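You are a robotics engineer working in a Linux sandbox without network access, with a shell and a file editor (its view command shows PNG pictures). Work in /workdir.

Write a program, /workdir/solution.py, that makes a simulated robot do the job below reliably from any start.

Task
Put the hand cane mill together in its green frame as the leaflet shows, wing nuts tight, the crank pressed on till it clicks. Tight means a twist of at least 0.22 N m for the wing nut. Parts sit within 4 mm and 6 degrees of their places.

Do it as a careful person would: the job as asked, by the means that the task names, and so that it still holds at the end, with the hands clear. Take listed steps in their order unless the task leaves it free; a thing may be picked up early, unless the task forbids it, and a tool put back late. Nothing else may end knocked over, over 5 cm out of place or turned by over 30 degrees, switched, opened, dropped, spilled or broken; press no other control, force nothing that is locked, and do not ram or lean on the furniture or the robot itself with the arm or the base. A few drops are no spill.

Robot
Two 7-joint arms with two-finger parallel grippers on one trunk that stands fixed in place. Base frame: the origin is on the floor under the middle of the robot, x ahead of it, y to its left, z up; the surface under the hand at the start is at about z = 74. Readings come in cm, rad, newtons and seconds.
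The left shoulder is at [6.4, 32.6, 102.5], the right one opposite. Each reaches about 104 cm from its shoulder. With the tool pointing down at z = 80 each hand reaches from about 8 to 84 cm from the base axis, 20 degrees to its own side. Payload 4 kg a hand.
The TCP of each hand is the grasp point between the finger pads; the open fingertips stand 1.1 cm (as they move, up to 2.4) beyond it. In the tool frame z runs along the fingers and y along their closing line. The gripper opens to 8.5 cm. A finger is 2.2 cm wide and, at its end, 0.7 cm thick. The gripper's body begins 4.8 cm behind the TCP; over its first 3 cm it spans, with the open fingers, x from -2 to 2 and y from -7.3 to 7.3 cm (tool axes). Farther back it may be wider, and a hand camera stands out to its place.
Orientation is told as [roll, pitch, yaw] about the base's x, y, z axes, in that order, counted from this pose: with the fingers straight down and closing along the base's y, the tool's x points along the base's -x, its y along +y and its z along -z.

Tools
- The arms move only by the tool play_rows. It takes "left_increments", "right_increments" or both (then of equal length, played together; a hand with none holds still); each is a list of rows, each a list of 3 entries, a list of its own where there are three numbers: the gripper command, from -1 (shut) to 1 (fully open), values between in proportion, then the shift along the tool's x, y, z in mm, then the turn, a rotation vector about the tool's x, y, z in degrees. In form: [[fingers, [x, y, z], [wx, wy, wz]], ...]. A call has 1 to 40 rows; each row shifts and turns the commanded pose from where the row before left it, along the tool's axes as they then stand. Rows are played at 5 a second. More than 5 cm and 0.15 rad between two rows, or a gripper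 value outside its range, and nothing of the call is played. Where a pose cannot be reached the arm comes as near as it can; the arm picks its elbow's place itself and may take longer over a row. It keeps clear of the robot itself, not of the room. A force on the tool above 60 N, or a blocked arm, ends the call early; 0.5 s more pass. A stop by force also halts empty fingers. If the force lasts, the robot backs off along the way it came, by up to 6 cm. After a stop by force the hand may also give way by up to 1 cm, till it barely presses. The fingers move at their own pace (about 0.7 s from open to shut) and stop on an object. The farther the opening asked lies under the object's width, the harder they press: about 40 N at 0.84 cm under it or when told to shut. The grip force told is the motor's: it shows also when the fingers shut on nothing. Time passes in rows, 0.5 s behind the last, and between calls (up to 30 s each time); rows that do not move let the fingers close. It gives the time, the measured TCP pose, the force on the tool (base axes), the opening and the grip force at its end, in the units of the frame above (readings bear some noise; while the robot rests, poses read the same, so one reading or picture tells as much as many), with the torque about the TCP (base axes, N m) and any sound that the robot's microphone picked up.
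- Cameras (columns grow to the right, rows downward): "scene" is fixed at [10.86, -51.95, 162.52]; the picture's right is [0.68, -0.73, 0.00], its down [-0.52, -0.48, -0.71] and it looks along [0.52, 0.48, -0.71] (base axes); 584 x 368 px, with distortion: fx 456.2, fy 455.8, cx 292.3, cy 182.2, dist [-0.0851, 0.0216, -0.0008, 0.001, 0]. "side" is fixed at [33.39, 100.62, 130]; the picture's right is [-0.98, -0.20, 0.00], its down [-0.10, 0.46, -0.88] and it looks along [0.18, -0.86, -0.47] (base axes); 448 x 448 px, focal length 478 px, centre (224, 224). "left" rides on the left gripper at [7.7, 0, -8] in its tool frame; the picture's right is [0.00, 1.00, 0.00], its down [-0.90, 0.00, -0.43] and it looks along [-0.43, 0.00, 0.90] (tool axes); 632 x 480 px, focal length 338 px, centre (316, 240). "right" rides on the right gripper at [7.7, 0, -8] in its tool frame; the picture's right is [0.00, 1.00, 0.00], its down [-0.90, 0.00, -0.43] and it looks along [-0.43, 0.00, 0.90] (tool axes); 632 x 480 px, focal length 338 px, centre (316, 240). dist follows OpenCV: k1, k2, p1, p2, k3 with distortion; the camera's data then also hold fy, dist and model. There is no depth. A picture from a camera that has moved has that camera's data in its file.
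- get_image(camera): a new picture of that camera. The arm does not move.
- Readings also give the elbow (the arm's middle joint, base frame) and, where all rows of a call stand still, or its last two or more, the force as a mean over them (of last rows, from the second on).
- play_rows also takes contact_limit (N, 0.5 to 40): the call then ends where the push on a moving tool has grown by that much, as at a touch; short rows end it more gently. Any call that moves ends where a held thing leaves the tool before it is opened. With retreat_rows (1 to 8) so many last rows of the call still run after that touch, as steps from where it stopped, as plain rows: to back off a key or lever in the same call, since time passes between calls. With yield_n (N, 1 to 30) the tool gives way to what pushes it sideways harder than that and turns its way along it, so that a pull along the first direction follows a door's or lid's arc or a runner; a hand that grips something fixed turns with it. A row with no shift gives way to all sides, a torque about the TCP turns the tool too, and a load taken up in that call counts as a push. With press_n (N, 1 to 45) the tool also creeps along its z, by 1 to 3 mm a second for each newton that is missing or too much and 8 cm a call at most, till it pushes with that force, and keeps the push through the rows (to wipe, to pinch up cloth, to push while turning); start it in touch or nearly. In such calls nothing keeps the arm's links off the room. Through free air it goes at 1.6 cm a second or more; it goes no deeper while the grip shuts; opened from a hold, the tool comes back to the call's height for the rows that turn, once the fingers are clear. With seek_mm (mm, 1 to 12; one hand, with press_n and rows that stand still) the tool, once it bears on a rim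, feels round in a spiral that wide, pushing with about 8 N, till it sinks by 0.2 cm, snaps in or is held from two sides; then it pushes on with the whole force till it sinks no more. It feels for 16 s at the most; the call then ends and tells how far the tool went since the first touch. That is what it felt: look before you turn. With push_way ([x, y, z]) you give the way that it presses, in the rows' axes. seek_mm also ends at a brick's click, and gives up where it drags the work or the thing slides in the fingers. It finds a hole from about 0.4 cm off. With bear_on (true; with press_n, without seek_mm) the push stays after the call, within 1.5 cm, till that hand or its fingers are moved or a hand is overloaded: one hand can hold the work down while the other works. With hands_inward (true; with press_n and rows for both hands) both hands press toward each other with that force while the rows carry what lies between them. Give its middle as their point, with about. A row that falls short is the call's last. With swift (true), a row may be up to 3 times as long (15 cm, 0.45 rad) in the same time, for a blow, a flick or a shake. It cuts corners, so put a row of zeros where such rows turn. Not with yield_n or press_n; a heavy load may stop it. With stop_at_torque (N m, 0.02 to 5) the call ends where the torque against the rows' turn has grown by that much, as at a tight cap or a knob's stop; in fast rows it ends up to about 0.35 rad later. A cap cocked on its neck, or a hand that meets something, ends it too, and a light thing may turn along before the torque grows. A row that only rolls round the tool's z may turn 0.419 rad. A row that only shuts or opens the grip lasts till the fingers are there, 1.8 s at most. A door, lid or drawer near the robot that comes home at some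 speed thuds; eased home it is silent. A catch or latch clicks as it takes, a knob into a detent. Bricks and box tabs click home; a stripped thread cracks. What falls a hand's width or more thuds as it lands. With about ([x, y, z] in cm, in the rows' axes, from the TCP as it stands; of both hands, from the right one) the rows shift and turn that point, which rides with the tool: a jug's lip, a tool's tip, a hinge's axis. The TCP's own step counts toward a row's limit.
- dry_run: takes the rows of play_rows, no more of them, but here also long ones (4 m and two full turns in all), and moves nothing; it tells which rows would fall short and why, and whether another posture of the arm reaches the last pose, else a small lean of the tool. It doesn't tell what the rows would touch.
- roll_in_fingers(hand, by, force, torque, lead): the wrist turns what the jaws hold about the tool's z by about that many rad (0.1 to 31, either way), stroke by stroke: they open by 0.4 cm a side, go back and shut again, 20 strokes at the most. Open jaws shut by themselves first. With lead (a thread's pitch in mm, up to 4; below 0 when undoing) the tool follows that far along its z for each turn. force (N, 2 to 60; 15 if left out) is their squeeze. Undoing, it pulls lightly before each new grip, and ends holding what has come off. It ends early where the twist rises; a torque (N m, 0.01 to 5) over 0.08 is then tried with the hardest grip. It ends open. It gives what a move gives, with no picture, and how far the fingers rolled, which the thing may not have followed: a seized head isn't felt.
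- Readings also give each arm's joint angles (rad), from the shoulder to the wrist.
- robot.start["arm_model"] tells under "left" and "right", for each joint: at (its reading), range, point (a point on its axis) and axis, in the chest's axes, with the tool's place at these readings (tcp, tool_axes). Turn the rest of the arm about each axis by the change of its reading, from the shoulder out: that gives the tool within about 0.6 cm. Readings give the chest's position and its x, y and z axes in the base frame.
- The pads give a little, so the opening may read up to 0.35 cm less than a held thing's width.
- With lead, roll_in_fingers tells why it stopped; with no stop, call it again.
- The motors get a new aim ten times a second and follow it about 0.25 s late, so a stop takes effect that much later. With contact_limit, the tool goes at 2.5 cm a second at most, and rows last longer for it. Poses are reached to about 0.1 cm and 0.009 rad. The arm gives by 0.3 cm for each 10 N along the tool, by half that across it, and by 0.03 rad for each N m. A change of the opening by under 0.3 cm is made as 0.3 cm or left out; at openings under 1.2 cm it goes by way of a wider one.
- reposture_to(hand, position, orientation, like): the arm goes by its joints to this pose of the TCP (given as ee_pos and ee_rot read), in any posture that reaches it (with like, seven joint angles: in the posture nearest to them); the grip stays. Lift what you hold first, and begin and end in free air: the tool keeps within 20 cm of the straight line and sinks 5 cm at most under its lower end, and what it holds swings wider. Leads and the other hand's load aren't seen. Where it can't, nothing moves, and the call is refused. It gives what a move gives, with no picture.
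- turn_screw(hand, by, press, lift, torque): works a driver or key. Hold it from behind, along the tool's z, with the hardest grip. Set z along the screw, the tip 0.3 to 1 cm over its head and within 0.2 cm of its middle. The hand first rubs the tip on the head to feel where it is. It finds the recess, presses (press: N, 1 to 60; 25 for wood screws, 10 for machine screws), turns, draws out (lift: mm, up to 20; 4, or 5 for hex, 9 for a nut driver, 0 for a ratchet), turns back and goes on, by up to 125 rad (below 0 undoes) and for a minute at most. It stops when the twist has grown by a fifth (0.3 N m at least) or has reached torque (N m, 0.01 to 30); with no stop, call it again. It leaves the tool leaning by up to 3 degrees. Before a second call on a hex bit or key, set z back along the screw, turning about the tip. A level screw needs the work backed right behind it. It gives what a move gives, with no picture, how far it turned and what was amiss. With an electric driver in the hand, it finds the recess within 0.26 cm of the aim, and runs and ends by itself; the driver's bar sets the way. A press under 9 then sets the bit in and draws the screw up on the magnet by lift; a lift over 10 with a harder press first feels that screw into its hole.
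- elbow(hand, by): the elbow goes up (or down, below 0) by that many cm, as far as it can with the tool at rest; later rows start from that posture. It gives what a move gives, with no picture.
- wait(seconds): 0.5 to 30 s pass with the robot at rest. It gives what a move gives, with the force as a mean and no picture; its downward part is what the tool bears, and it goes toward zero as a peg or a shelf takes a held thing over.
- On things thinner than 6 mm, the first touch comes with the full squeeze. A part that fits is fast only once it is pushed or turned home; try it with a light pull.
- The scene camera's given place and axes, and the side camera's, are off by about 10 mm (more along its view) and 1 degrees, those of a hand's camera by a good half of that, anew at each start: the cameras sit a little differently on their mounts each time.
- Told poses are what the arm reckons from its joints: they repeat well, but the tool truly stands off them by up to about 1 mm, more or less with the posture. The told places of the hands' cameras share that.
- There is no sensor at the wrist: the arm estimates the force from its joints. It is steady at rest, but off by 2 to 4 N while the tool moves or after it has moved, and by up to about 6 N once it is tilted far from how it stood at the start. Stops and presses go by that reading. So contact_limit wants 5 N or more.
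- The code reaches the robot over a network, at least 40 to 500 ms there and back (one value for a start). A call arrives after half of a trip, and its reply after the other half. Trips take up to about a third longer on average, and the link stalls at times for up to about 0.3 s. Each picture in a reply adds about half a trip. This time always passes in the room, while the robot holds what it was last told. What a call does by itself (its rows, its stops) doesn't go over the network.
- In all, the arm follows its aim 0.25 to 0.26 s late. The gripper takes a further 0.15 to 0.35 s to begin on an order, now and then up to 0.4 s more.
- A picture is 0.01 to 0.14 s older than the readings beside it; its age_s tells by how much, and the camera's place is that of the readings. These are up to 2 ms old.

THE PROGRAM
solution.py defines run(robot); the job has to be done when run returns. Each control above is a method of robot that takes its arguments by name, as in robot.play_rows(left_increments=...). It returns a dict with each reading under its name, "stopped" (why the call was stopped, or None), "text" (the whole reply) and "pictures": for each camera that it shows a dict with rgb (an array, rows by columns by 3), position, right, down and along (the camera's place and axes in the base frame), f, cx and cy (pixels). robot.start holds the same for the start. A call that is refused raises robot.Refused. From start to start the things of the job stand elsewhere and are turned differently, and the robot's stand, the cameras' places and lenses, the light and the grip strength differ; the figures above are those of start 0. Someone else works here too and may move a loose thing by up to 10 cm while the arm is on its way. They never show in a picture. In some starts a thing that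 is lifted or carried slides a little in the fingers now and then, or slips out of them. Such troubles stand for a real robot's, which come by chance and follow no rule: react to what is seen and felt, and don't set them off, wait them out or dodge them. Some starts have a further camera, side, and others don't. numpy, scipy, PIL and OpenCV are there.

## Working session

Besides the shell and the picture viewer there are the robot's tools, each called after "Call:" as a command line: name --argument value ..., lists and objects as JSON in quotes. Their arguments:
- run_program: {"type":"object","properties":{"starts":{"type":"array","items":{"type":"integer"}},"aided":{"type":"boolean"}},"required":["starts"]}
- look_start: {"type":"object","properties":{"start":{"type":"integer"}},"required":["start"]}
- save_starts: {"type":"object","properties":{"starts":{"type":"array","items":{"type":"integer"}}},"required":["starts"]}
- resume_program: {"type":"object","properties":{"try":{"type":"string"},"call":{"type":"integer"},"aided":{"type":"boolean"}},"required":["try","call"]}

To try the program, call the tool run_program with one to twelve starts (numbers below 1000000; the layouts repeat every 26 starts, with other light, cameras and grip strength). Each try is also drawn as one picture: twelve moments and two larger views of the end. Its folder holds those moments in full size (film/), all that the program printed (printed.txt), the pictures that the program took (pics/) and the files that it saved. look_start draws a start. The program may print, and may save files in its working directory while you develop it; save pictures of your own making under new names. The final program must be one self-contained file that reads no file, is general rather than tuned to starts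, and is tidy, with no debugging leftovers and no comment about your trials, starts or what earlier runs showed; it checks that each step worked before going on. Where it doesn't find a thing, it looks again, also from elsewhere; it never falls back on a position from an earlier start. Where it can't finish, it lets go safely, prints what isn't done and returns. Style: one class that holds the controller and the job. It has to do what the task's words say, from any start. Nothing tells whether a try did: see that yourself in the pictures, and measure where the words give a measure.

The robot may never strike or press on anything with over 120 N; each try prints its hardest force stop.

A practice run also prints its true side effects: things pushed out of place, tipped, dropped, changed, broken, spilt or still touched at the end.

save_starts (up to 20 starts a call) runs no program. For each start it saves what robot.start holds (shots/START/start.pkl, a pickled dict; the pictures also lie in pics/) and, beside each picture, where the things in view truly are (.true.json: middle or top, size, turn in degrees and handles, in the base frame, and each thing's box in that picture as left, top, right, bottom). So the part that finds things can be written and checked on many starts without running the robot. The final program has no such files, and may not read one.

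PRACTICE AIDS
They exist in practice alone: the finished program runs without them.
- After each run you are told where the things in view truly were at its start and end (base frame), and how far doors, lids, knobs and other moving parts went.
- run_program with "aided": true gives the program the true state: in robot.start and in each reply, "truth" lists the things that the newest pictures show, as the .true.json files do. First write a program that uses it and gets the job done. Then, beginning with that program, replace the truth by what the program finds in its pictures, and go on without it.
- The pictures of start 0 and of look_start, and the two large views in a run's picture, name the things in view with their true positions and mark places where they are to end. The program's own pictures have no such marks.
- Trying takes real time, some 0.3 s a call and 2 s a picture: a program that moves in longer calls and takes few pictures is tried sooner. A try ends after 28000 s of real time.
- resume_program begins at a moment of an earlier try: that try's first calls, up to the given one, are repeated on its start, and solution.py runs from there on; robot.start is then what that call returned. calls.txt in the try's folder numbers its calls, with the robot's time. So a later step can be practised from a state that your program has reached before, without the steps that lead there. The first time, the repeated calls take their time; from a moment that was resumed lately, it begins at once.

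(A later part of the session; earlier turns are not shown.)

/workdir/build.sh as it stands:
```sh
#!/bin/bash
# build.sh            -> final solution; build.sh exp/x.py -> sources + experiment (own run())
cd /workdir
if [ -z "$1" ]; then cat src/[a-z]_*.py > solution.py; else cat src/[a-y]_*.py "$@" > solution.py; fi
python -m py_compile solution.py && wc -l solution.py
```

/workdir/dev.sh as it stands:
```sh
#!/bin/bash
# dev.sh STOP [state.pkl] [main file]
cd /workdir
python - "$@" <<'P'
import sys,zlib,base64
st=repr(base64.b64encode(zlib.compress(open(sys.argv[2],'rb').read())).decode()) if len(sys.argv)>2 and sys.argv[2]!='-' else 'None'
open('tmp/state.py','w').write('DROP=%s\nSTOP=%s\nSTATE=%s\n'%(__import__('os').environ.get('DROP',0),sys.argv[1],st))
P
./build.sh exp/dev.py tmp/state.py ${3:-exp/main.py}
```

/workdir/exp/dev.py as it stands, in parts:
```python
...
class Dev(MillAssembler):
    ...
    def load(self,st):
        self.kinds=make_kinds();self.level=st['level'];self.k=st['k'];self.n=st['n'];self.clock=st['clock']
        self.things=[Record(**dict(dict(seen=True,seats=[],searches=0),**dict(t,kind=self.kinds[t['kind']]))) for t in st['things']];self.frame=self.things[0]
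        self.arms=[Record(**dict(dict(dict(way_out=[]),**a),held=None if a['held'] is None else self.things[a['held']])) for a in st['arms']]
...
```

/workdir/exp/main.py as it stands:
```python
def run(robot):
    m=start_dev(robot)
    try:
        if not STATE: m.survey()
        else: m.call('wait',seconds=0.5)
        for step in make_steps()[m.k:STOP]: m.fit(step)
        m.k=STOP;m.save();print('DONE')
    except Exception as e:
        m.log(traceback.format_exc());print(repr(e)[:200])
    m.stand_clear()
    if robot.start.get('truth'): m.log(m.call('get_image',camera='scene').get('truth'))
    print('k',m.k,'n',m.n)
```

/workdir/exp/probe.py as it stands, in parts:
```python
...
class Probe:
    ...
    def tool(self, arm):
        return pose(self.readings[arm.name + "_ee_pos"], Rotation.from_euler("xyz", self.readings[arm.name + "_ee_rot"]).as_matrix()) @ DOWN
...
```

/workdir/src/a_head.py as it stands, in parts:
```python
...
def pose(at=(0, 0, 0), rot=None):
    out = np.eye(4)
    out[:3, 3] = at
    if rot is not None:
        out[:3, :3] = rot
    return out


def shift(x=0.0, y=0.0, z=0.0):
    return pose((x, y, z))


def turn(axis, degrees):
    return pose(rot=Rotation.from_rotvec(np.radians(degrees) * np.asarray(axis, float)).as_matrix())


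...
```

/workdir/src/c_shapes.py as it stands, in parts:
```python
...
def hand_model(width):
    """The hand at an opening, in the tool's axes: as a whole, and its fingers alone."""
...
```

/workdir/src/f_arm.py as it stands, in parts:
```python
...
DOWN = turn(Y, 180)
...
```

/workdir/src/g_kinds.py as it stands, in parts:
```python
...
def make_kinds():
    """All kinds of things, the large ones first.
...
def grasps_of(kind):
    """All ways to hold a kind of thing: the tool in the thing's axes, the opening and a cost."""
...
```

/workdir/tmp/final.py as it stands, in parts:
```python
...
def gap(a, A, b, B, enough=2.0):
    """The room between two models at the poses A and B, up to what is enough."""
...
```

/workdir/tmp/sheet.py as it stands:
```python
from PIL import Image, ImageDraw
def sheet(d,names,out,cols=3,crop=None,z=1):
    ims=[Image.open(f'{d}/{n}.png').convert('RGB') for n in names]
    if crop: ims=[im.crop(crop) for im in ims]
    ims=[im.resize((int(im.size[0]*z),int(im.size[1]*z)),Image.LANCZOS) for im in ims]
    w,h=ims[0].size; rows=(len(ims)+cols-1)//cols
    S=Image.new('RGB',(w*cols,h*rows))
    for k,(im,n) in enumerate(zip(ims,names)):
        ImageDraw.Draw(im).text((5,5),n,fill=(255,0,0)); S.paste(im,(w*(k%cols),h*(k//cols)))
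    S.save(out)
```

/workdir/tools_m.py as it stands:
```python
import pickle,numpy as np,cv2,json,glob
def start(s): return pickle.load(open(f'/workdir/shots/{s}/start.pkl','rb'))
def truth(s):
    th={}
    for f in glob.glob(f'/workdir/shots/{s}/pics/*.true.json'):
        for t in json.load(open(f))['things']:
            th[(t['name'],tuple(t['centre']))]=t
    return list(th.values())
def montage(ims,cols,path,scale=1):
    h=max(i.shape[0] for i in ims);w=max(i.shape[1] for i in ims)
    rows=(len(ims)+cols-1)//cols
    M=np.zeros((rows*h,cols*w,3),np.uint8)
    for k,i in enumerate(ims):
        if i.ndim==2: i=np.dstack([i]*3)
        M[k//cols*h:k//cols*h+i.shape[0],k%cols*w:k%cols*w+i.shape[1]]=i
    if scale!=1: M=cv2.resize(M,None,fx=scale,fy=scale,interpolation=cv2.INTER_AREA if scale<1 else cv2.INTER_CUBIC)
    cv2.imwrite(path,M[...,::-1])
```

```bash
cd /workdir && head -c 400 runs/047_start167/printed.txt; echo; cat > tmp/c167.py <<'E'
from lab import *
K=make_kinds();F=shift(64,5,74)
bodies=[('frame',K['frame'].model,F),('tall',K['tall block'].model,F@shift(0,-5.6,8.41)),('short',K['short block'].model,F@shift(0,-5.6,13.09)),('bridge',K['top bridge'].model,F@shift(0,0,16.4)),('nut',K['wing nut'].model,F@shift(-1.9,-5.6,17.2)@turn(Z,137-90)),('chute',K['feed chute'].model,F@shift(-5.73,0,9.9))]
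for pos,rot in (([63.77,-3.25,88.44],[-0.27,-0.236,1.625]),([63.8,-3.17,88.46],[-0.258,-0.215,1.616]),([63.73,-3.54,88.44],[-0.279,-0.258,1.639])):
    T=pose(pos,Rotation.from_euler('xyz',rot).as_matrix())@DOWN
    print([(n,round(gap(hand_model(2.4).whole,T,m,P),2)) for n,m,P in bodies],(T[:3,3]-F[:3,3]),T[:3,2])
for g in grasps_of(K['crank']):
    if abs(g.width-2.4)<.01 and g.tool[2,2]<-.8 and g.tool[1,0]<0: print(g.tool[:3,3],g.tool[:3,2],g.cost)
E
OMP_NUM_THREADS=1 python -c "exec(open('tmp/c167.py').read())"; ls runs/047_start167/pics; python -c "
exec(open('tmp/sheet.py').read())
import glob,os
L=sorted(os.path.basename(p)[:-4] for p in glob.glob('runs/047_start167/pics/*right.png'))
sheet('runs/047_start167/pics',L[-5:],'tmp/a.png',3,(166,200,466,480),2)"
```

```text
0 None None pos [63.69, -3.58, 88.49] rot [-0.277, -0.255, 1.641] F [1.0, -5.4, -1.2] M [0.44, 0.32, 0.37] w 2.36 36.1 q [0.407, 0.717, 0.005, 1.422, -0.23, 0.667, -1.784]
28 None None pos [63.77, -3.25, 88.44] rot [-0.27, -0.236, 1.625] F [-5.2, -27.7, 2.7] M [0.51, 0.11, 0.63] w 2.4 35.4 q [0.44, 0.726, 0.035, 1.396, -0.218, 0.693, -1.82]
    clock: 997.5 | left_ee_pos: [55.95, 51.94, 102.14] | 
[('frame', 0.36), ('tall', -0.06), ('short', 0.05), ('bridge', 0.13), ('nut', 0.43), ('chute', 1.52)] [-0.23 -8.25 14.44] [ 0.254  0.239 -0.937]
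[('frame', 0.33), ('tall', -0.09), ('short', 0.02), ('bridge', 0.01), ('nut', 0.27), ('chute', 1.55)] [-0.2  -8.17 14.46] [ 0.246  0.218 -0.945]
[('frame', 0.53), ('tall', 0.18), ('short', 0.25), ('bridge', 0.46), ('nut', 0.71), ('chute', 1.62)] [-0.27 -8.54 14.44] [ 0.258  0.263 -0.93 ]
[ 0.    -0.5    1.615] [ 0.  0. -1.] 0.0
[0.    0.508 1.745] [ 0.    -0.5   -0.866] 0.4
[0.    0.022 1.947] [ 0.    -0.259 -0.966] 0.4
[ 0.    -0.25   1.815] [ 0.  0. -1.] 0.2
[ 0.    -0.72   1.754] [ 0.     0.259 -0.966] 0.2
[0.    0.658 1.572] [ 0.    -0.5   -0.866] 0.2
[0.    0.22  1.754] [ 0.    -0.259 -0.966] 0.2
647_right.json
647_right.png
650_right.json
650_right.png
652_right.json
652_right.png
654_right.json
654_right.png
656_right.json
656_right.png
658_right.json
658_right.png
659_scene.json
659_scene.png
```

View /workdir/tmp/a.png

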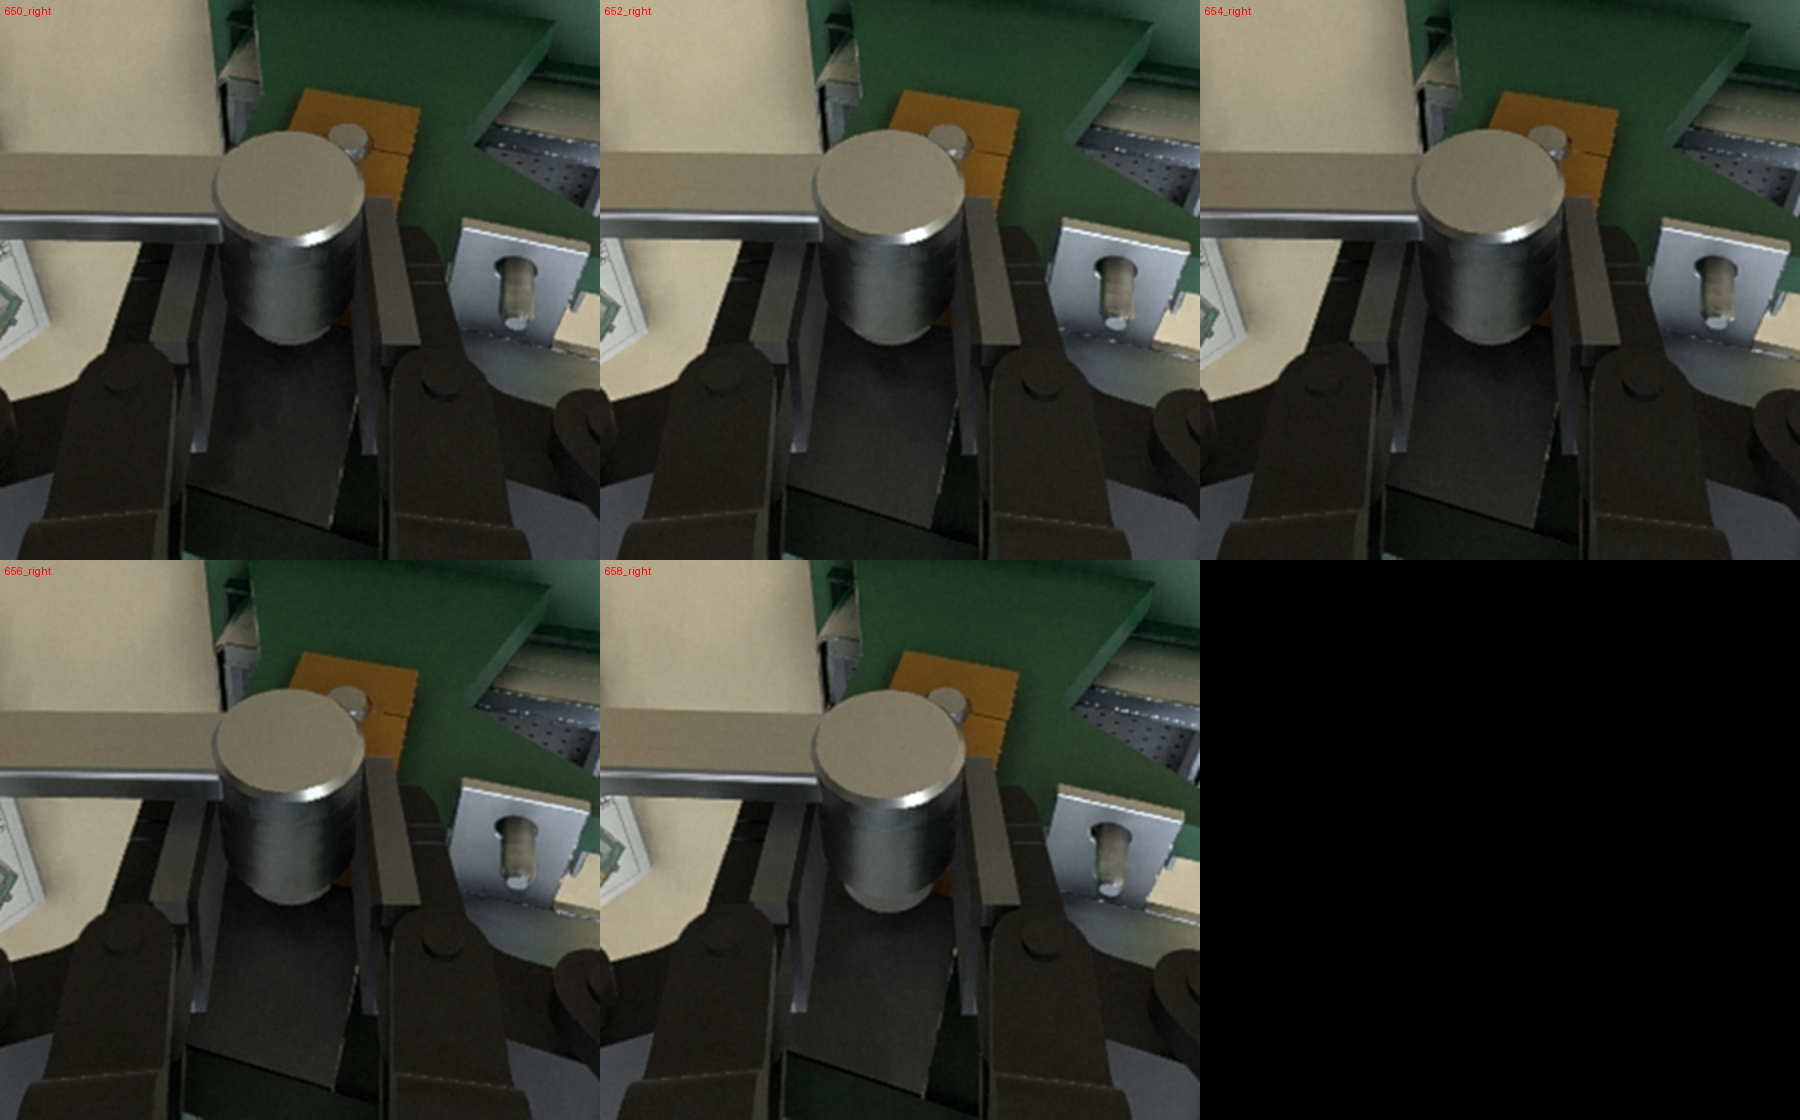

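```bash
cd /workdir && ./dev.sh 14 runs/043_start162/s0689.pkl
```

```text
1987 solution.py
```

Call:
resume_program --try "043_start162" --call 689

```text
start 162: the program ran to its end; ended at 1448 s after 124 calls; force stops 0; side effects: cm tall was dropped, not set down; cm chute was dropped, not set down; cm tall was dropped, not set down; picture: runs/048_start162/film.png
truly, at the start (base frame, cm): juice pan middle [71.5, 30.7, 75.6], turned 53.0 degrees; pulp strainer middle [69.7, 52.2, 75.4], turned -114.0 degrees; short roller middle [57.1, 40.0, 77.6], turned 178.0 degrees; long roller middle [48.9, 38.9, 77.6], turned 178.0 degrees; tall bearing block middle [49.1, 11.4, 76.3], turned -43.0 degrees; short bearing block middle [63.1, -5.9, 75.6], turned 145.0 degrees; tall bearing block middle [49.8, -0.4, 76.3], turned 151.0 degrees; short bearing block middle [70.3, -34.3, 75.6], turned 179.0 degrees; gear guard middle [45.1, -18.1, 79.5], turned -2.0 degrees; top bridge middle [89.2, -34.7, 75.3], turned -18.0 degrees; feed chute middle [77.7, 3.4, 75.0], turned 95.0 degrees; wing nut middle [75.9, -17.7, 74.6], turned 24.0 degrees; wing nut middle [44.0, -30.4, 74.6], turned 97.0 degrees; mill crank middle [66.1, -18.8, 75.2], turned -10.0 degrees; roller rest middle [53.0, 39.4, 75.9], turned -92.0 degrees
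truly, at the end (base frame, cm): juice pan middle [62.9, 10.1, 76.6], turned 90.0 degrees; pulp strainer middle [63.0, 10.0, 78.6], turned -90.0 degrees; short roller middle [64.0, 10.8, 82.5], turned 180.0 degrees; long roller middle [64.0, 9.6, 87.1], turned -180.0 degrees; tall bearing block middle [64.0, 15.7, 84.8], turned 90.0 degrees; short bearing block middle [64.0, 15.7, 88.8], turned 90.0 degrees; tall bearing block middle [64.0, 4.4, 84.8], turned -90.0 degrees; short bearing block middle [64.0, 4.5, 88.8], turned 90.0 degrees; gear guard middle [64.1, 19.0, 84.7], turned -90.0 degrees; top bridge middle [64.1, 10.1, 91.8], turned 90.0 degrees; feed chute middle [58.3, 10.0, 85.0], turned -90.0 degrees; wing nut middle [62.1, 4.4, 92.3], turned 126.0 degrees; mill crank middle [64.3, -1.9, 82.9], turned 0.0 degrees; roller rest middle [53.0, 39.4, 75.9], turned -92.0 degrees
DONE
k 14 n 813
```

```bash
cd /workdir && grep -n "DROPPED" runs/043_start162/log.txt | cut -c1-120; grep -n -i "trouble\|rough\|aside\|thud\|DROPPED" runs/048_start162/log.txt | cut -c1-170 | head -20; ./dev.sh 4 runs/043_start161/s0138.pkl
```

```text
110:103 t209 DROPPED short roller [64.15  9.92 94.04]
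135:130 t281 DROPPED tall block [62.18 15.07 92.88]
218:216 t433 DROPPED tall block [62.18  3.9  95.92]
645:684 t1210 DROPPED feed chute [55.3   9.85 89.44]
10:700 t1237 ROUGH ('left', 5.6, array([ 0.43,  0.8 , -0.42]), array([ 0.88, -0.48,  0.  ])) cpu2.2
18:710 t1279 ASIDE
28:724 t1306 ROUGH ('left', 7.4, array([ 0.6 ,  0.68, -0.42]), array([ 0.75, -0.66,  0.  ])) cpu0.6
36:734 t1327 ASIDE
1987 solution.py
```

Call:
resume_program --try "043_start161" --call 138

```text
start 161: the program ran to its end; ended at 583 s after 92 calls; force stops 0; side effects: none; picture: runs/049_start161/film.png
truly, at the start (base frame, cm): juice pan middle [76.4, 14.6, 75.6], turned 8.0 degrees; pulp strainer middle [77.7, 35.7, 75.4], turned 85.0 degrees; short roller middle [50.7, 27.9, 77.6], turned -157.0 degrees; long roller middle [43.7, 23.4, 77.6], turned -157.0 degrees; tall bearing block middle [54.7, -37.2, 76.3], turned -55.0 degrees; short bearing block middle [55.5, -13.2, 75.6], turned 122.0 degrees; tall bearing block middle [49.3, -10.3, 76.3], turned -131.0 degrees; short bearing block middle [46.7, -26.6, 75.6], turned 95.0 degrees; gear guard middle [70.3, -50.3, 79.5], turned 167.0 degrees; top bridge middle [71.3, -18.2, 75.3], turned -168.0 degrees; feed chute middle [83.9, -45.9, 75.0], turned -110.0 degrees; wing nut middle [52.1, -0.5, 74.6], turned 138.0 degrees; wing nut middle [34.2, -29.5, 74.6], turned 102.0 degrees; mill crank middle [56.4, -28.0, 75.2], turned -14.0 degrees; roller rest middle [47.2, 25.5, 75.9], turned -67.0 degrees
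truly, at the end (base frame, cm): juice pan middle [62.9, -0.1, 76.6], turned -90.0 degrees; pulp strainer middle [62.9, 0.0, 78.6], turned 90.0 degrees; short roller middle [64.0, 0.8, 82.5], turned 180.0 degrees; long roller middle [43.8, 23.4, 77.6], turned -157.0 degrees; tall bearing block middle [54.7, -37.2, 76.3], turned -55.0 degrees; short bearing block middle [55.5, -13.2, 75.6], turned 122.0 degrees; tall bearing block middle [64.0, 5.6, 84.8], turned -90.0 degrees; short bearing block middle [46.7, -26.6, 75.6], turned 95.0 degrees; gear guard middle [70.3, -50.3, 79.5], turned 167.0 degrees; top bridge middle [71.3, -18.2, 75.3], turned -168.0 degrees; feed chute middle [83.9, -45.9, 75.0], turned -110.0 degrees; wing nut middle [52.1, -0.5, 74.6], turned 138.0 degrees; wing nut middle [34.2, -29.5, 74.6], turned 102.0 degrees; mill crank middle [56.4, -28.0, 75.2], turned -14.0 degrees; roller rest middle [47.2, 25.5, 75.9], turned -67.0 degrees
DONE
k 4 n 230
```

```bash
cd /workdir && ps aux | grep -c "[s]olution" ; ./build.sh && diff old/final_046.py solution.py; cp solution.py old/final_050.py; rm -rf old/src_050; cp -r src old/src_050; grep -n "open(\|pickle\|truth\|DROP" solution.py | head; grep -n -i "trouble\|rough\|aside" runs/049_start161/log.txt | cut -c1-150 | head
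```

```text
0
1848 solution.py
802c802
<                 cost = 0.03 * abs(lean) + 0.5 * width + 3 * abs(aside) + 2 * (lowest > deep)
---
>                 cost = 0.03 * abs(lean) + 0.5 * width + 3 * abs(aside) + 10 * (lowest > deep)
```

Call:
run_program --starts '[177,178,179,180,181,182,183,184,185,186,187,188]' --aided false

```text
start 177: the program ran to its end; ended at 1073 s after 637 calls; force stops 0; side effects: none; picture: runs/050_start177/film.png
truly, at the start (base frame, cm): juice pan middle [71.0, 18.6, 75.6], turned -93.0 degrees; pulp strainer middle [72.4, 42.1, 75.4], turned 178.0 degrees; short roller middle [51.9, 26.3, 77.6], turned 148.0 degrees; long roller middle [44.2, 29.4, 77.6], turned 148.0 degrees; tall bearing block middle [45.0, -29.3, 76.3], turned 22.0 degrees; short bearing block middle [52.6, -44.6, 75.6], turned -113.0 degrees; tall bearing block middle [52.8, -3.7, 76.3], turned 26.0 degrees; short bearing block middle [42.7, -49.5, 75.6], turned -105.0 degrees; gear guard middle [88.9, -43.9, 79.5], turned 108.0 degrees; top bridge middle [57.6, -16.0, 75.3], turned 143.0 degrees; feed chute middle [72.6, -25.5, 75.0], turned 55.0 degrees; wing nut middle [52.8, 9.0, 74.6], turned 27.0 degrees; wing nut middle [55.2, -29.9, 74.6], turned -33.0 degrees; mill crank middle [68.7, -38.4, 75.2], turned -1.0 degrees; roller rest middle [48.0, 27.8, 75.9], turned -122.0 degrees
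truly, at the end (base frame, cm): juice pan middle [62.7, 0.0, 76.6], turned -90.0 degrees; pulp strainer middle [62.7, -0.1, 78.6], turned 90.0 degrees; short roller middle [64.0, 0.8, 82.5], turned -180.0 degrees; long roller middle [64.0, -0.4, 87.1], turned 180.0 degrees; tall bearing block middle [64.0, -5.5, 84.8], turned -90.0 degrees; short bearing block middle [64.0, 5.6, 88.8], turned 90.0 degrees; tall bearing block middle [64.0, 5.7, 84.8], turned 90.0 degrees; short bearing block middle [64.0, -5.5, 88.8], turned -90.0 degrees; gear guard middle [63.9, 9.1, 84.7], turned -90.0 degrees; top bridge middle [64.0, 0.1, 91.8], turned 90.0 degrees; feed chute middle [58.3, -0.1, 85.0], turned -90.0 degrees; wing nut middle [65.9, 5.6, 92.3], turned -44.0 degrees; wing nut middle [62.1, -5.6, 92.3], turned 141.0 degrees; mill crank middle [64.1, -11.9, 82.9], turned 0.0 degrees; roller rest middle [48.0, 27.7, 75.9], turned -122.0 degrees
the mill is put together

start 178: the program ran to its end; ended at 1283 s after 696 calls; force stops 0; side effects: none; picture: runs/050_start178/film.png
truly, at the start (base frame, cm): juice pan middle [75.7, 25.8, 75.6], turned -175.0 degrees; pulp strainer middle [89.2, 43.2, 75.4], turned 36.0 degrees; short roller middle [58.9, 38.8, 77.6], turned -160.0 degrees; long roller middle [51.7, 34.7, 77.6], turned -160.0 degrees; tall bearing block middle [47.6, 6.1, 76.3], turned -162.0 degrees; short bearing block middle [46.7, -34.7, 75.6], turned -70.0 degrees; tall bearing block middle [47.4, -2.5, 76.3], turned 159.0 degrees; short bearing block middle [37.4, -16.6, 75.6], turned -175.0 degrees; gear guard middle [86.3, -18.9, 79.5], turned 168.0 degrees; top bridge middle [64.1, -9.1, 75.3], turned 72.0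 degrees; feed chute middle [78.6, -19.1, 75.0], turned -91.0 degrees; wing nut middle [72.8, -44.5, 74.6], turned -156.0 degrees; wing nut middle [54.7, -44.0, 74.6], turned 136.0 degrees; mill crank middle [59.5, -26.9, 75.2], turned -3.0 degrees; roller rest middle [55.3, 36.7, 75.9], turned -70.0 degrees
truly, at the end (base frame, cm): juice pan middle [62.7, 9.9, 76.6], turned -90.0 degrees; pulp strainer middle [62.7, 10.0, 78.6], turned -89.0 degrees; short roller middle [64.0, 10.8, 82.5], turned 180.0 degrees; long roller middle [64.0, 9.6, 87.1], turned 0.0 degrees; tall bearing block middle [64.0, 15.7, 84.8], turned -90.0 degrees; short bearing block middle [64.0, 4.5, 88.8], turned 90.0 degrees; tall bearing block middle [64.0, 4.5, 84.8], turned -90.0 degrees; short bearing block middle [64.0, 15.7, 88.8], turned -90.0 degrees; gear guard middle [64.0, 19.0, 84.7], turned -90.0 degrees; top bridge middle [64.0, 10.0, 91.8], turned 90.0 degrees; feed chute middle [58.2, 10.0, 85.0], turned -90.0 degrees; wing nut middle [65.9, 15.6, 92.3], turned 136.0 degrees; wing nut middle [62.1, 4.4, 92.3], turned 138.0 degrees; mill crank middle [64.1, -1.9, 82.9], turned 1.0 degrees; roller rest middle [55.2, 36.6, 75.9], turned -70.0 degrees
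trouble: the pulp strainer doesn't sit right
trouble: stopped in row 8 (right hand): the held thing left the tool
the mill is put together

start 179: the program ran to its end; ended at 1415 s after 793 calls; force stops 0; side effects: none; picture: runs/050_start179/film.png
truly, at the start (base frame, cm): juice pan middle [74.6, 28.4, 75.6], turned -175.0 degrees; pulp strainer middle [91.3, 44.5, 75.4], turned -104.0 degrees; short roller middle [60.3, 37.6, 77.6], turned -155.0 degrees; long roller middle [53.4, 32.9, 77.6], turned -155.0 degrees; tall bearing block middle [52.6, 6.2, 76.3], turned 151.0 degrees; short bearing block middle [59.4, -33.0, 75.6], turned 2.0 degrees; tall bearing block middle [53.2, -32.6, 76.3], turned -115.0 degrees; short bearing block middle [53.7, -13.1, 75.6], turned -142.0 degrees; gear guard middle [69.2, -33.5, 79.5], turned 96.0 degrees; top bridge middle [68.1, -45.1, 75.3], turned -173.0 degrees; feed chute middle [94.4, -25.1, 75.0], turned -170.0 degrees; wing nut middle [55.4, 19.5, 74.6], turned 151.0 degrees; wing nut middle [80.1, -21.2, 74.6], turned 105.0 degrees; mill crank middle [63.3, -24.2, 75.2], turned 10.0 degrees; roller rest middle [56.9, 35.1, 75.9], turned -65.0 degrees
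truly, at the end (base frame, cm): juice pan middle [62.8, 10.0, 76.6], turned -90.0 degrees; pulp strainer middle [62.8, 10.0, 78.6], turned 90.0 degrees; short roller middle [64.0, 10.8, 82.5], turned -180.0 degrees; long roller middle [64.0, 9.6, 87.1], turned -180.0 degrees; tall bearing block middle [64.0, 15.7, 84.8], turned 90.0 degrees; short bearing block middle [64.0, 4.5, 88.8], turned -90.0 degrees; tall bearing block middle [64.0, 4.5, 84.8], turned 90.0 degrees; short bearing block middle [64.0, 15.7, 88.8], turned -90.0 degrees; gear guard middle [64.0, 19.1, 84.7], turned -89.0 degrees; top bridge middle [64.0, 10.1, 91.8], turned -90.0 degrees; feed chute middle [58.3, 10.1, 85.0], turned -90.0 degrees; wing nut middle [65.9, 15.6, 92.3], turned -44.0 degrees; wing nut middle [62.1, 4.4, 92.3], turned 141.0 degrees; mill crank middle [64.1, -1.9, 82.9], turned 1.0 degrees; roller rest middle [56.8, 35.1, 75.9], turned -65.0 degrees
trouble: stopped in row 7 (left hand): the held thing left the tool
trouble: stopped in row 10 (left hand): the held thing left the tool
trouble: stopped in row 5 (left hand): the held thing left the tool
trouble: stopped in row 8 (right hand): the held thing left the tool
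the mill is put together

start 180: the program ran to its end; ended at 1104 s after 664 calls; force stops 0; side effects: none; picture: runs/050_start180/film.png
truly, at the start (base frame, cm): juice pan middle [73.5, 16.1, 75.6], turned -84.0 degrees; pulp strainer middle [80.2, 37.4, 75.4], turned 108.0 degrees; short roller middle [54.4, 20.5, 77.6], turned 148.0 degrees; long roller middle [46.7, 23.7, 77.6], turned 148.0 degrees; tall bearing block middle [45.9, -22.6, 76.3], turned -16.0 degrees; short bearing block middle [73.3, -27.0, 75.6], turned 21.0 degrees; tall bearing block middle [62.1, -31.8, 76.3], turned -122.0 degrees; short bearing block middle [51.7, -13.5, 75.6], turned 179.0 degrees; gear guard middle [56.3, -49.9, 79.5], turned -101.0 degrees; top bridge middle [71.8, -17.8, 75.3], turned 164.0 degrees; feed chute middle [91.4, -29.8, 75.0], turned -105.0 degrees; wing nut middle [55.3, -26.7, 74.6], turned 12.0 degrees; wing nut middle [47.7, -2.0, 74.6], turned 47.0 degrees; mill crank middle [61.7, -40.1, 75.2], turned -6.0 degrees; roller rest middle [50.5, 22.0, 75.9], turned -122.0 degrees
truly, at the end (base frame, cm): juice pan middle [62.8, 0.1, 76.6], turned -90.0 degrees; pulp strainer middle [62.9, 0.0, 78.6], turned 90.0 degrees; short roller middle [64.0, 0.9, 82.5], turned -180.0 degrees; long roller middle [64.0, -0.4, 87.1], turned 180.0 degrees; tall bearing block middle [64.0, 5.7, 84.8], turned 90.0 degrees; short bearing block middle [64.0, -5.5, 88.8], turned -90.0 degrees; tall bearing block middle [64.0, -5.5, 84.8], turned -90.0 degrees; short bearing block middle [64.0, 5.7, 88.8], turned -90.0 degrees; gear guard middle [64.0, 9.0, 84.7], turned -90.0 degrees; top bridge middle [64.0, 0.0, 91.8], turned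 -90.0 degrees; feed chute middle [58.3, 0.1, 85.0], turned -90.0 degrees; wing nut middle [62.1, -5.6, 92.3], turned -42.0 degrees; wing nut middle [65.9, 5.6, 92.3], turned -46.0 degrees; mill crank middle [64.2, -11.9, 82.9], turned 0.0 degrees; roller rest middle [50.6, 22.0, 75.9], turned -122.0 degrees
trouble: stopped in row 11 (left hand): the held thing left the tool
trouble: stopped in row 5 (right hand): the held thing left the tool
trouble: stopped in row 5 (left hand): the held thing left the tool
the mill is put together

start 181: the program ran to its end; ended at 1374 s after 698 calls; force stops 0; side effects: none; picture: runs/050_start181/film.png
truly, at the start (base frame, cm): juice pan middle [75.5, 12.5, 75.6], turned 14.0 degrees; pulp strainer middle [77.1, 37.2, 75.4], turned -171.0 degrees; short roller middle [55.2, 25.0, 77.6], turned -152.0 degrees; long roller middle [48.6, 19.9, 77.6], turned -152.0 degrees; tall bearing block middle [55.1, -37.5, 76.3], turned 51.0 degrees; short bearing block middle [42.2, -2.8, 75.6], turned -44.0 degrees; tall bearing block middle [48.0, -1.7, 76.3], turned -48.0 degrees; short bearing block middle [43.4, -13.3, 75.6], turned 170.0 degrees; gear guard middle [78.1, -35.4, 79.5], turned -14.0 degrees; top bridge middle [91.3, -33.3, 75.3], turned 150.0 degrees; feed chute middle [64.7, -19.0, 75.0], turned 20.0 degrees; wing nut middle [57.6, -30.3, 74.6], turned -96.0 degrees; wing nut middle [68.0, -32.3, 74.6], turned 137.0 degrees; mill crank middle [65.8, -43.9, 75.2], turned -7.0 degrees
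truly, at the end (base frame, cm): juice pan middle [62.9, 0.1, 76.6], turned 90.0 degrees; pulp strainer middle [62.8, 0.0, 78.6], turned -90.0 degrees; short roller middle [64.0, 0.8, 82.5], turned -180.0 degrees; long roller middle [64.0, -0.4, 87.1], turned 180.0 degrees; tall bearing block middle [64.0, -5.5, 84.8], turned 90.0 degrees; short bearing block middle [64.0, 5.7, 88.8], turned -90.0 degrees; tall bearing block middle [64.0, 5.7, 84.8], turned 90.0 degrees; short bearing block middle [64.0, -5.5, 88.8], turned 90.0 degrees; gear guard middle [64.0, 9.0, 84.7], turned -90.0 degrees; top bridge middle [64.1, 0.0, 91.8], turned -90.0 degrees; feed chute middle [58.2, 0.0, 85.0], turned -90.0 degrees; wing nut middle [65.9, 5.6, 92.3], turned 138.0 degrees; wing nut middle [62.1, -5.6, 92.3], turned 141.0 degrees; mill crank middle [64.1, -11.9, 82.9], turned 0.0 degrees; roller rest middle [51.9, 22.3, 75.9], turned -62.0 degrees
trouble: stopped in row 9 (left hand): the held thing left the tool
trouble: the fingers missed the wing nut
trouble: stopped in row 15 (right hand): the held thing left the tool
the mill is put together

start 182: the program ran to its end; ended at 1130 s after 640 calls; force stops 0; side effects: none; picture: runs/050_start182/film.png
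truly, at the start (base frame, cm): juice pan middle [69.0, 30.2, 75.6], turned -62.0 degrees; pulp strainer middle [63.7, 50.7, 75.4], turned -47.0 degrees; short roller middle [52.9, 31.6, 77.6], turned -157.0 degrees; long roller middle [46.0, 27.1, 77.6], turned -157.0 degrees; tall bearing block middle [44.8, 4.9, 76.3], turned -50.0 degrees; short bearing block middle [51.4, 2.9, 75.6], turned -178.0 degrees; tall bearing block middle [68.4, -9.4, 76.3], turned -86.0 degrees; short bearing block middle [77.4, -39.2, 75.6], turned 34.0 degrees; gear guard middle [83.6, -30.3, 79.5], turned -138.0 degrees; top bridge middle [50.4, -11.4, 75.3], turned 53.0 degrees; feed chute middle [87.5, -20.9, 75.0], turned 174.0 degrees; wing nut middle [68.8, -36.8, 74.6], turned -76.0 degrees; wing nut middle [55.9, -27.5, 74.6], turned 33.0 degrees; mill crank middle [72.0, -28.1, 75.2], turned 1.0 degrees; roller rest middle [49.4, 29.2, 75.9], turned -67.0 degrees
truly, at the end (base frame, cm): juice pan middle [62.7, 10.0, 76.6], turned -90.0 degrees; pulp strainer middle [62.8, 10.0, 78.6], turned 90.0 degrees; short roller middle [64.0, 10.9, 82.5], turned -180.0 degrees; long roller middle [64.0, 9.5, 87.1], turned -180.0 degrees; tall bearing block middle [64.0, 15.7, 84.8], turned -90.0 degrees; short bearing block middle [64.0, 15.7, 88.8], turned -90.0 degrees; tall bearing block middle [64.0, 4.5, 84.8], turned -90.0 degrees; short bearing block middle [64.0, 4.5, 88.8], turned 90.0 degrees; gear guard middle [64.0, 19.1, 84.7], turned -90.0 degrees; top bridge middle [64.0, 10.0, 91.8], turned -90.0 degrees; feed chute middle [58.2, 10.0, 85.0], turned -90.0 degrees; wing nut middle [62.1, 4.4, 92.3], turned -55.0 degrees; wing nut middle [65.9, 15.6, 92.3],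 turned 139.0 degrees; mill crank middle [64.2, -1.9, 82.9], turned 0.0 degrees; roller rest middle [49.4, 29.2, 75.9], turned -67.0 degrees
trouble: the pulp strainer touched something on its way in
the mill is put together

start 183: the program ran to its end; ended at 1222 s after 625 calls; force stops 0; side effects: none; picture: runs/050_start183/film.png
truly, at the start (base frame, cm): juice pan middle [71.9, 26.9, 75.6], turned -82.0 degrees; pulp strainer middle [68.1, 41.8, 75.4], turned 3.0 degrees; short roller middle [58.6, 22.8, 77.6], turned -163.0 degrees; long roller middle [51.1, 19.1, 77.6], turned -163.0 degrees; tall bearing block middle [50.8, -50.6, 76.3], turned 76.0 degrees; short bearing block middle [55.3, -16.9, 75.6], turned 37.0 degrees; tall bearing block middle [50.0, -3.6, 76.3], turned 103.0 degrees; short bearing block middle [49.4, -16.9, 75.6], turned -110.0 degrees; gear guard middle [79.1, -46.2, 79.5], turned 135.0 degrees; top bridge middle [88.0, -22.7, 75.3], turned 165.0 degrees; feed chute middle [57.5, -25.8, 75.0], turned -24.0 degrees; wing nut middle [41.1, -8.5, 74.6], turned -21.0 degrees; wing nut middle [67.7, -16.6, 74.6], turned 115.0 degrees; mill crank middle [61.2, -41.3, 75.2], turned -5.0 degrees
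truly, at the end (base frame, cm): juice pan middle [62.8, -0.1, 76.6], turned -90.0 degrees; pulp strainer middle [62.9, 0.0, 78.6], turned -90.0 degrees; short roller middle [64.0, 0.8, 82.5], turned -180.0 degrees; long roller middle [64.0, -0.4, 87.1], turned -180.0 degrees; tall bearing block middle [64.0, -5.5, 84.8], turned 90.0 degrees; short bearing block middle [64.0, 5.7, 88.8], turned -90.0 degrees; tall bearing block middle [64.0, 5.7, 84.8], turned -90.0 degrees; short bearing block middle [64.0, -5.6, 88.8], turned -90.0 degrees; gear guard middle [64.1, 9.0, 84.7], turned -90.0 degrees; top bridge middle [64.0, 0.0, 91.8], turned -90.0 degrees; feed chute middle [58.3, 0.0, 85.0], turned -90.0 degrees; wing nut middle [62.1, -5.6, 92.3], turned -43.0 degrees; wing nut middle [65.9, 5.6, 92.3], turned 131.0 degrees; mill crank middle [63.6, -11.9, 82.9], turned -180.0 degrees; roller rest middle [54.8, 20.8, 75.9], turned -73.0 degrees
the mill is put together

start 184: the program ran to its end; ended at 989 s after 598 calls; force stops 0; side effects: none; picture: runs/050_start184/film.png
truly, at the start (base frame, cm): juice pan middle [72.0, 13.3, 75.6], turned 81.0 degrees; pulp strainer middle [73.7, 28.8, 75.4], turned -69.0 degrees; short roller middle [58.9, 26.8, 77.6], turned -170.0 degrees; long roller middle [51.1, 24.0, 77.6], turned -170.0 degrees; tall bearing block middle [36.5, -17.0, 76.3], turned -152.0 degrees; short bearing block middle [42.5, -45.3, 75.6], turned -50.0 degrees; tall bearing block middle [54.7, -42.1, 76.3], turned -32.0 degrees; short bearing block middle [45.5, -11.0, 75.6], turned 47.0 degrees; gear guard middle [75.1, -16.2, 79.5], turned 103.0 degrees; top bridge middle [38.9, -27.3, 75.3], turned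 22.0 degrees; feed chute middle [88.6, -48.6, 75.0], turned -99.0 degrees; wing nut middle [53.1, -8.6, 74.6], turned -103.0 degrees; wing nut middle [59.1, -28.5, 74.6], turned 96.0 degrees; mill crank middle [68.2, -38.8, 75.2], turned 2.0 degrees; roller rest middle [55.0, 25.3, 75.9], turned -80.0 degrees
truly, at the end (base frame, cm): juice pan middle [62.8, -5.0, 76.6], turned 90.0 degrees; pulp strainer middle [62.7, -5.0, 78.6], turned -89.0 degrees; short roller middle [64.0, -4.2, 82.5], turned 0.0 degrees; long roller middle [64.0, -5.5, 87.1], turned -180.0 degrees; tall bearing block middle [64.0, 0.7, 84.8], turned 90.0 degrees; short bearing block middle [64.0, -10.5, 88.8], turned -90.0 degrees; tall bearing block middle [64.0, -10.5, 84.8], turned -90.0 degrees; short bearing block middle [64.0, 0.7, 88.8], turned -90.0 degrees; gear guard middle [64.0, 4.1, 84.7], turned -89.0 degrees; top bridge middle [64.1, -5.0, 91.8], turned 90.0 degrees; feed chute middle [58.3, -5.0, 85.0], turned -90.0 degrees; wing nut middle [65.9, 0.6, 92.3], turned -41.0 degrees; wing nut middle [62.1, -10.6, 92.3], turned -40.0 degrees; mill crank middle [64.2, -17.0, 82.9], turned 1.0 degrees; roller rest middle [55.0, 25.3, 75.9], turned -80.0 degrees
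the mill is put together

start 185: the program ran to its end; ended at 1028 s after 622 calls; force stops 0; side effects: none; picture: runs/050_start185/film.png
truly, at the start (base frame, cm): juice pan middle [75.3, 14.8, 75.6], turned 147.0 degrees; pulp strainer middle [66.4, 36.7, 75.4], turned -83.0 degrees; short roller middle [50.5, 20.0, 77.6], turned 153.0 degrees; long roller middle [42.6, 22.6, 77.6], turned 153.0 degrees; tall bearing block middle [48.4, 5.5, 76.3], turned 81.0 degrees; short bearing block middle [42.4, -15.9, 75.6], turned -123.0 degrees; tall bearing block middle [77.2, -12.9, 76.3], turned 70.0 degrees; short bearing block middle [62.2, -22.5, 75.6], turned 107.0 degrees; gear guard middle [78.5, -38.1, 79.5], turned -129.0 degrees; top bridge middle [69.0, -27.5, 75.3], turned -90.0 degrees; feed chute middle [78.9, -24.9, 75.0], turned -89.0 degrees; wing nut middle [58.3, -27.9, 74.6], turned 104.0 degrees; wing nut middle [52.6, -14.6, 74.6], turned -57.0 degrees; mill crank middle [60.9, -41.5, 75.2], turned -2.0 degrees; roller rest middle [46.5, 21.2, 75.9], turned -117.0 degrees
truly, at the end (base frame, cm): juice pan middle [62.9, 0.0, 76.6], turned 91.0 degrees; pulp strainer middle [62.8, 0.0, 78.6], turned 90.0 degrees; short roller middle [64.0, 0.8, 82.5], turned -180.0 degrees; long roller middle [64.0, -0.4, 87.1], turned -180.0 degrees; tall bearing block middle [64.0, 5.7, 84.8], turned -90.0 degrees; short bearing block middle [64.0, -5.5, 88.8], turned -90.0 degrees; tall bearing block middle [64.0, -5.5, 84.8], turned 90.0 degrees; short bearing block middle [64.0, 5.7, 88.8], turned 90.0 degrees; gear guard middle [64.0, 9.1, 84.7], turned -90.0 degrees; top bridge middle [64.0, 0.0, 91.8], turned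 -90.0 degrees; feed chute middle [58.3, 0.0, 85.0], turned -90.0 degrees; wing nut middle [65.9, 5.6, 92.3], turned 136.0 degrees; mill crank middle [64.3, -11.9, 82.9], turned 0.0 degrees; roller rest middle [46.5, 21.2, 75.9], turned -117.0 degrees
the mill is put together

start 186: the program ran to its end; ended at 1134 s after 679 calls; force stops 0; side effects: none; picture: runs/050_start186/film.png
truly, at the start (base frame, cm): juice pan middle [73.2, 18.7, 75.6], turned -87.0 degrees; pulp strainer middle [71.6, 33.7, 75.4], turned 27.0 degrees; short roller middle [51.4, 24.1, 77.6], turned 149.0 degrees; long roller middle [43.7, 27.1, 77.6], turned 149.0 degrees; tall bearing block middle [56.0, -23.1, 76.3], turned -40.0 degrees; short bearing block middle [45.4, -7.4, 75.6], turned -173.0 degrees; tall bearing block middle [59.9, -15.9, 76.3], turned 57.0 degrees; short bearing block middle [50.8, -31.0, 75.6], turned 55.0 degrees; gear guard middle [65.2, -39.2, 79.5], turned 29.0 degrees; top bridge middle [76.0, -22.8, 75.3], turned -92.0 degrees; feed chute middle [91.6, -34.3, 75.0], turned 120.0 degrees; wing nut middle [61.9, -26.4, 74.6], turned 147.0 degrees; wing nut middle [64.8, -17.1, 74.6], turned -71.0 degrees; mill crank middle [76.7, -40.4, 75.2], turned -17.0 degrees
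truly, at the end (base frame, cm): juice pan middle [62.8, 0.0, 76.6], turned -89.0 degrees; pulp strainer middle [62.8, -0.1, 78.6], turned -90.0 degrees; short roller middle [64.0, 0.8, 82.5], turned -180.0 degrees; long roller middle [64.0, -0.4, 87.1], turned 180.0 degrees; tall bearing block middle [64.0, -5.5, 84.8], turned -90.0 degrees; short bearing block middle [64.0, 5.7, 88.8], turned -90.0 degrees; tall bearing block middle [64.0, 5.7, 84.8], turned -90.0 degrees; short bearing block middle [64.0, -5.5, 88.8], turned 90.0 degrees; gear guard middle [64.0, 9.0, 84.7], turned -90.0 degrees; top bridge middle [64.1, 0.1, 91.8], turned -90.0 degrees; feed chute middle [58.3, 0.0, 85.0], turned -90.0 degrees; wing nut middle [62.1, -5.6, 92.3], turned -44.0 degrees; wing nut middle [65.9, 5.6, 92.3], turned 136.0 degrees; mill crank middle [63.9, -11.9, 82.9], turned 179.0 degrees; roller rest middle [47.5, 25.6, 75.9], turned -121.0 degrees
trouble: the tall block isn't seen in the fingers
the mill is put together

start 187: the program ran to its end; ended at 1085 s after 641 calls; force stops 0; side effects: none; picture: runs/050_start187/film.png
truly, at the start (base frame, cm): juice pan middle [76.4, 14.6, 75.6], turned 8.0 degrees; pulp strainer middle [77.6, 35.8, 75.4], turned 85.0 degrees; short roller middle [50.7, 27.9, 77.6], turned -157.0 degrees; long roller middle [43.7, 23.4, 77.6], turned -157.0 degrees; tall bearing block middle [54.7, -37.2, 76.3], turned -55.0 degrees; short bearing block middle [55.5, -13.2, 75.6], turned 122.0 degrees; tall bearing block middle [49.3, -10.3, 76.3], turned -131.0 degrees; short bearing block middle [46.7, -26.6, 75.6], turned 95.0 degrees; gear guard middle [70.3, -50.2, 79.5], turned 167.0 degrees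; top bridge middle [71.3, -18.2, 75.3], turned -168.0 degrees; feed chute middle [83.9, -45.9, 75.0], turned -110.0 degrees; wing nut middle [52.1, -0.5, 74.6], turned 138.0 degrees; wing nut middle [34.2, -29.5, 74.6], turned 102.0 degrees; mill crank middle [56.4, -28.0, 75.2], turned -14.0 degrees; roller rest middle [47.2, 25.5, 75.9], turned -67.0 degrees
truly, at the end (base frame, cm): juice pan middle [62.9, -0.1, 76.6], turned -90.0 degrees; pulp strainer middle [62.8, -0.1, 78.6], turned 90.0 degrees; short roller middle [64.0, 0.8, 82.5], turned -180.0 degrees; long roller middle [64.0, -0.4, 87.1], turned -180.0 degrees; tall bearing block middle [64.0, -5.5, 84.8], turned -90.0 degrees; short bearing block middle [64.0, 5.6, 88.8], turned -90.0 degrees; tall bearing block middle [64.0, 5.7, 84.8], turned 90.0 degrees; short bearing block middle [64.0, -5.5, 88.8], turned 90.0 degrees; gear guard middle [64.0, 9.1, 84.7], turned -90.0 degrees; top bridge middle [64.1, 0.1, 91.8], turned -90.0 degrees; feed chute middle [58.3, 0.0, 85.0], turned -90.0 degrees; wing nut middle [65.9, 5.6, 92.3], turned 132.0 degrees; wing nut middle [62.1, -5.6, 92.3], turned -41.0 degrees; mill crank middle [64.2, -11.9, 82.9], turned 0.0 degrees; roller rest middle [47.3, 25.6, 75.9], turned -67.0 degrees
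the mill is put together

start 188: the program ran to its end; ended at 1032 s after 611 calls; force stops 0; side effects: none; picture: runs/050_start188/film.png
truly, at the start (base frame, cm): juice pan middle [71.5, 30.7, 75.6], turned 53.0 degrees; pulp strainer middle [69.6, 52.2, 75.4], turned -114.0 degrees; short roller middle [57.1, 40.1, 77.6], turned 178.0 degrees; long roller middle [48.9, 38.9, 77.6], turned 178.0 degrees; tall bearing block middle [49.1, 11.4, 76.3], turned -43.0 degrees; short bearing block middle [63.1, -5.9, 75.6], turned 145.0 degrees; tall bearing block middle [49.8, -0.4, 76.3], turned 151.0 degrees; short bearing block middle [70.3, -34.2, 75.6], turned 179.0 degrees; gear guard middle [45.1, -18.1, 79.5], turned -2.0 degrees; top bridge middle [89.2, -34.7, 75.3], turned -18.0 degrees; feed chute middle [77.7, 3.4, 75.0], turned 95.0 degrees; wing nut middle [75.9, -17.7, 74.6], turned 24.0 degrees; wing nut middle [44.0, -30.4, 74.6], turned 97.0 degrees; mill crank middle [66.1, -18.8, 75.2], turned -10.0 degrees; roller rest middle [52.9, 39.4, 75.9], turned -92.0 degrees
truly, at the end (base frame, cm): juice pan middle [62.7, 10.0, 76.6], turned -90.0 degrees; pulp strainer middle [62.8, 10.1, 78.6], turned -90.0 degrees; short roller middle [64.0, 10.9, 82.5], turned -180.0 degrees; long roller middle [64.0, 9.5, 87.1], turned -180.0 degrees; tall bearing block middle [64.0, 15.7, 84.8], turned -90.0 degrees; short bearing block middle [64.0, 15.7, 88.8], turned 91.0 degrees; tall bearing block middle [64.0, 4.5, 84.8], turned -90.0 degrees; short bearing block middle [64.0, 4.5, 88.8], turned 90.0 degrees; gear guard middle [64.0, 19.0, 84.7], turned -90.0 degrees; top bridge middle [64.0, 10.1, 91.8], turned 90.0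 degrees; feed chute middle [58.2, 10.0, 85.0], turned -90.0 degrees; wing nut middle [65.9, 15.6, 92.3], turned 135.0 degrees; wing nut middle [62.1, 4.4, 92.3], turned 136.0 degrees; mill crank middle [64.0, -2.0, 82.9], turned 180.0 degrees; roller rest middle [52.9, 39.4, 75.9], turned -92.0 degrees
trouble: the pulp strainer touched something on its way in
the mill is put together
```

```bash
cd /workdir && cmp solution.py runs/050_start185/solution.py && echo "same file" && python -c "
exec(open('tmp/sheet.py').read())
import glob,os,json,numpy as np
L=sorted(os.path.basename(p)[:-4] for p in glob.glob('runs/050_start185/pics/*.png'))
J={n:json.load(open(f'runs/050_start185/pics/{n}.json')) for n in L}
hi=[n for n in L if 'position' in J[n] and J[n]['position'][2]>101 and abs(J[n]['position'][0]-63)<12 and abs(J[n]['position'][1])<16]
last=hi[-1];print(L[-22:],last)
k=[n for n in L if n>='500'][-17:]
sheet('runs/050_start185/pics',[L[-19],L[-18],L[-17],L[-16],L[-4],L[-1]],'tmp/a.png')
"; for s in $(seq 179 188); do cat runs/050_start$s/printed.txt; done | sed 's/row [0-9]* ([a-z]* hand)/row/' | sort | uniq -c
```

```text
same file
['575_right', '582_right', '588_right', '594_right', '600_right', '607_right', '617_right', '619_right', '622_right', '624_right', '630_right', '633_right', '636_right', '638_right', '641_right', '644_right', '646_right', '654_right', '658_right', '660_right', '662_right', '669_right'] 619_right
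     10 the mill is put together
      9 trouble: stopped in row: the held thing left the tool
      1 trouble: the fingers missed the wing nut
      2 trouble: the pulp strainer touched something on its way in
      1 trouble: the tall block isn't seen in the fingers
```

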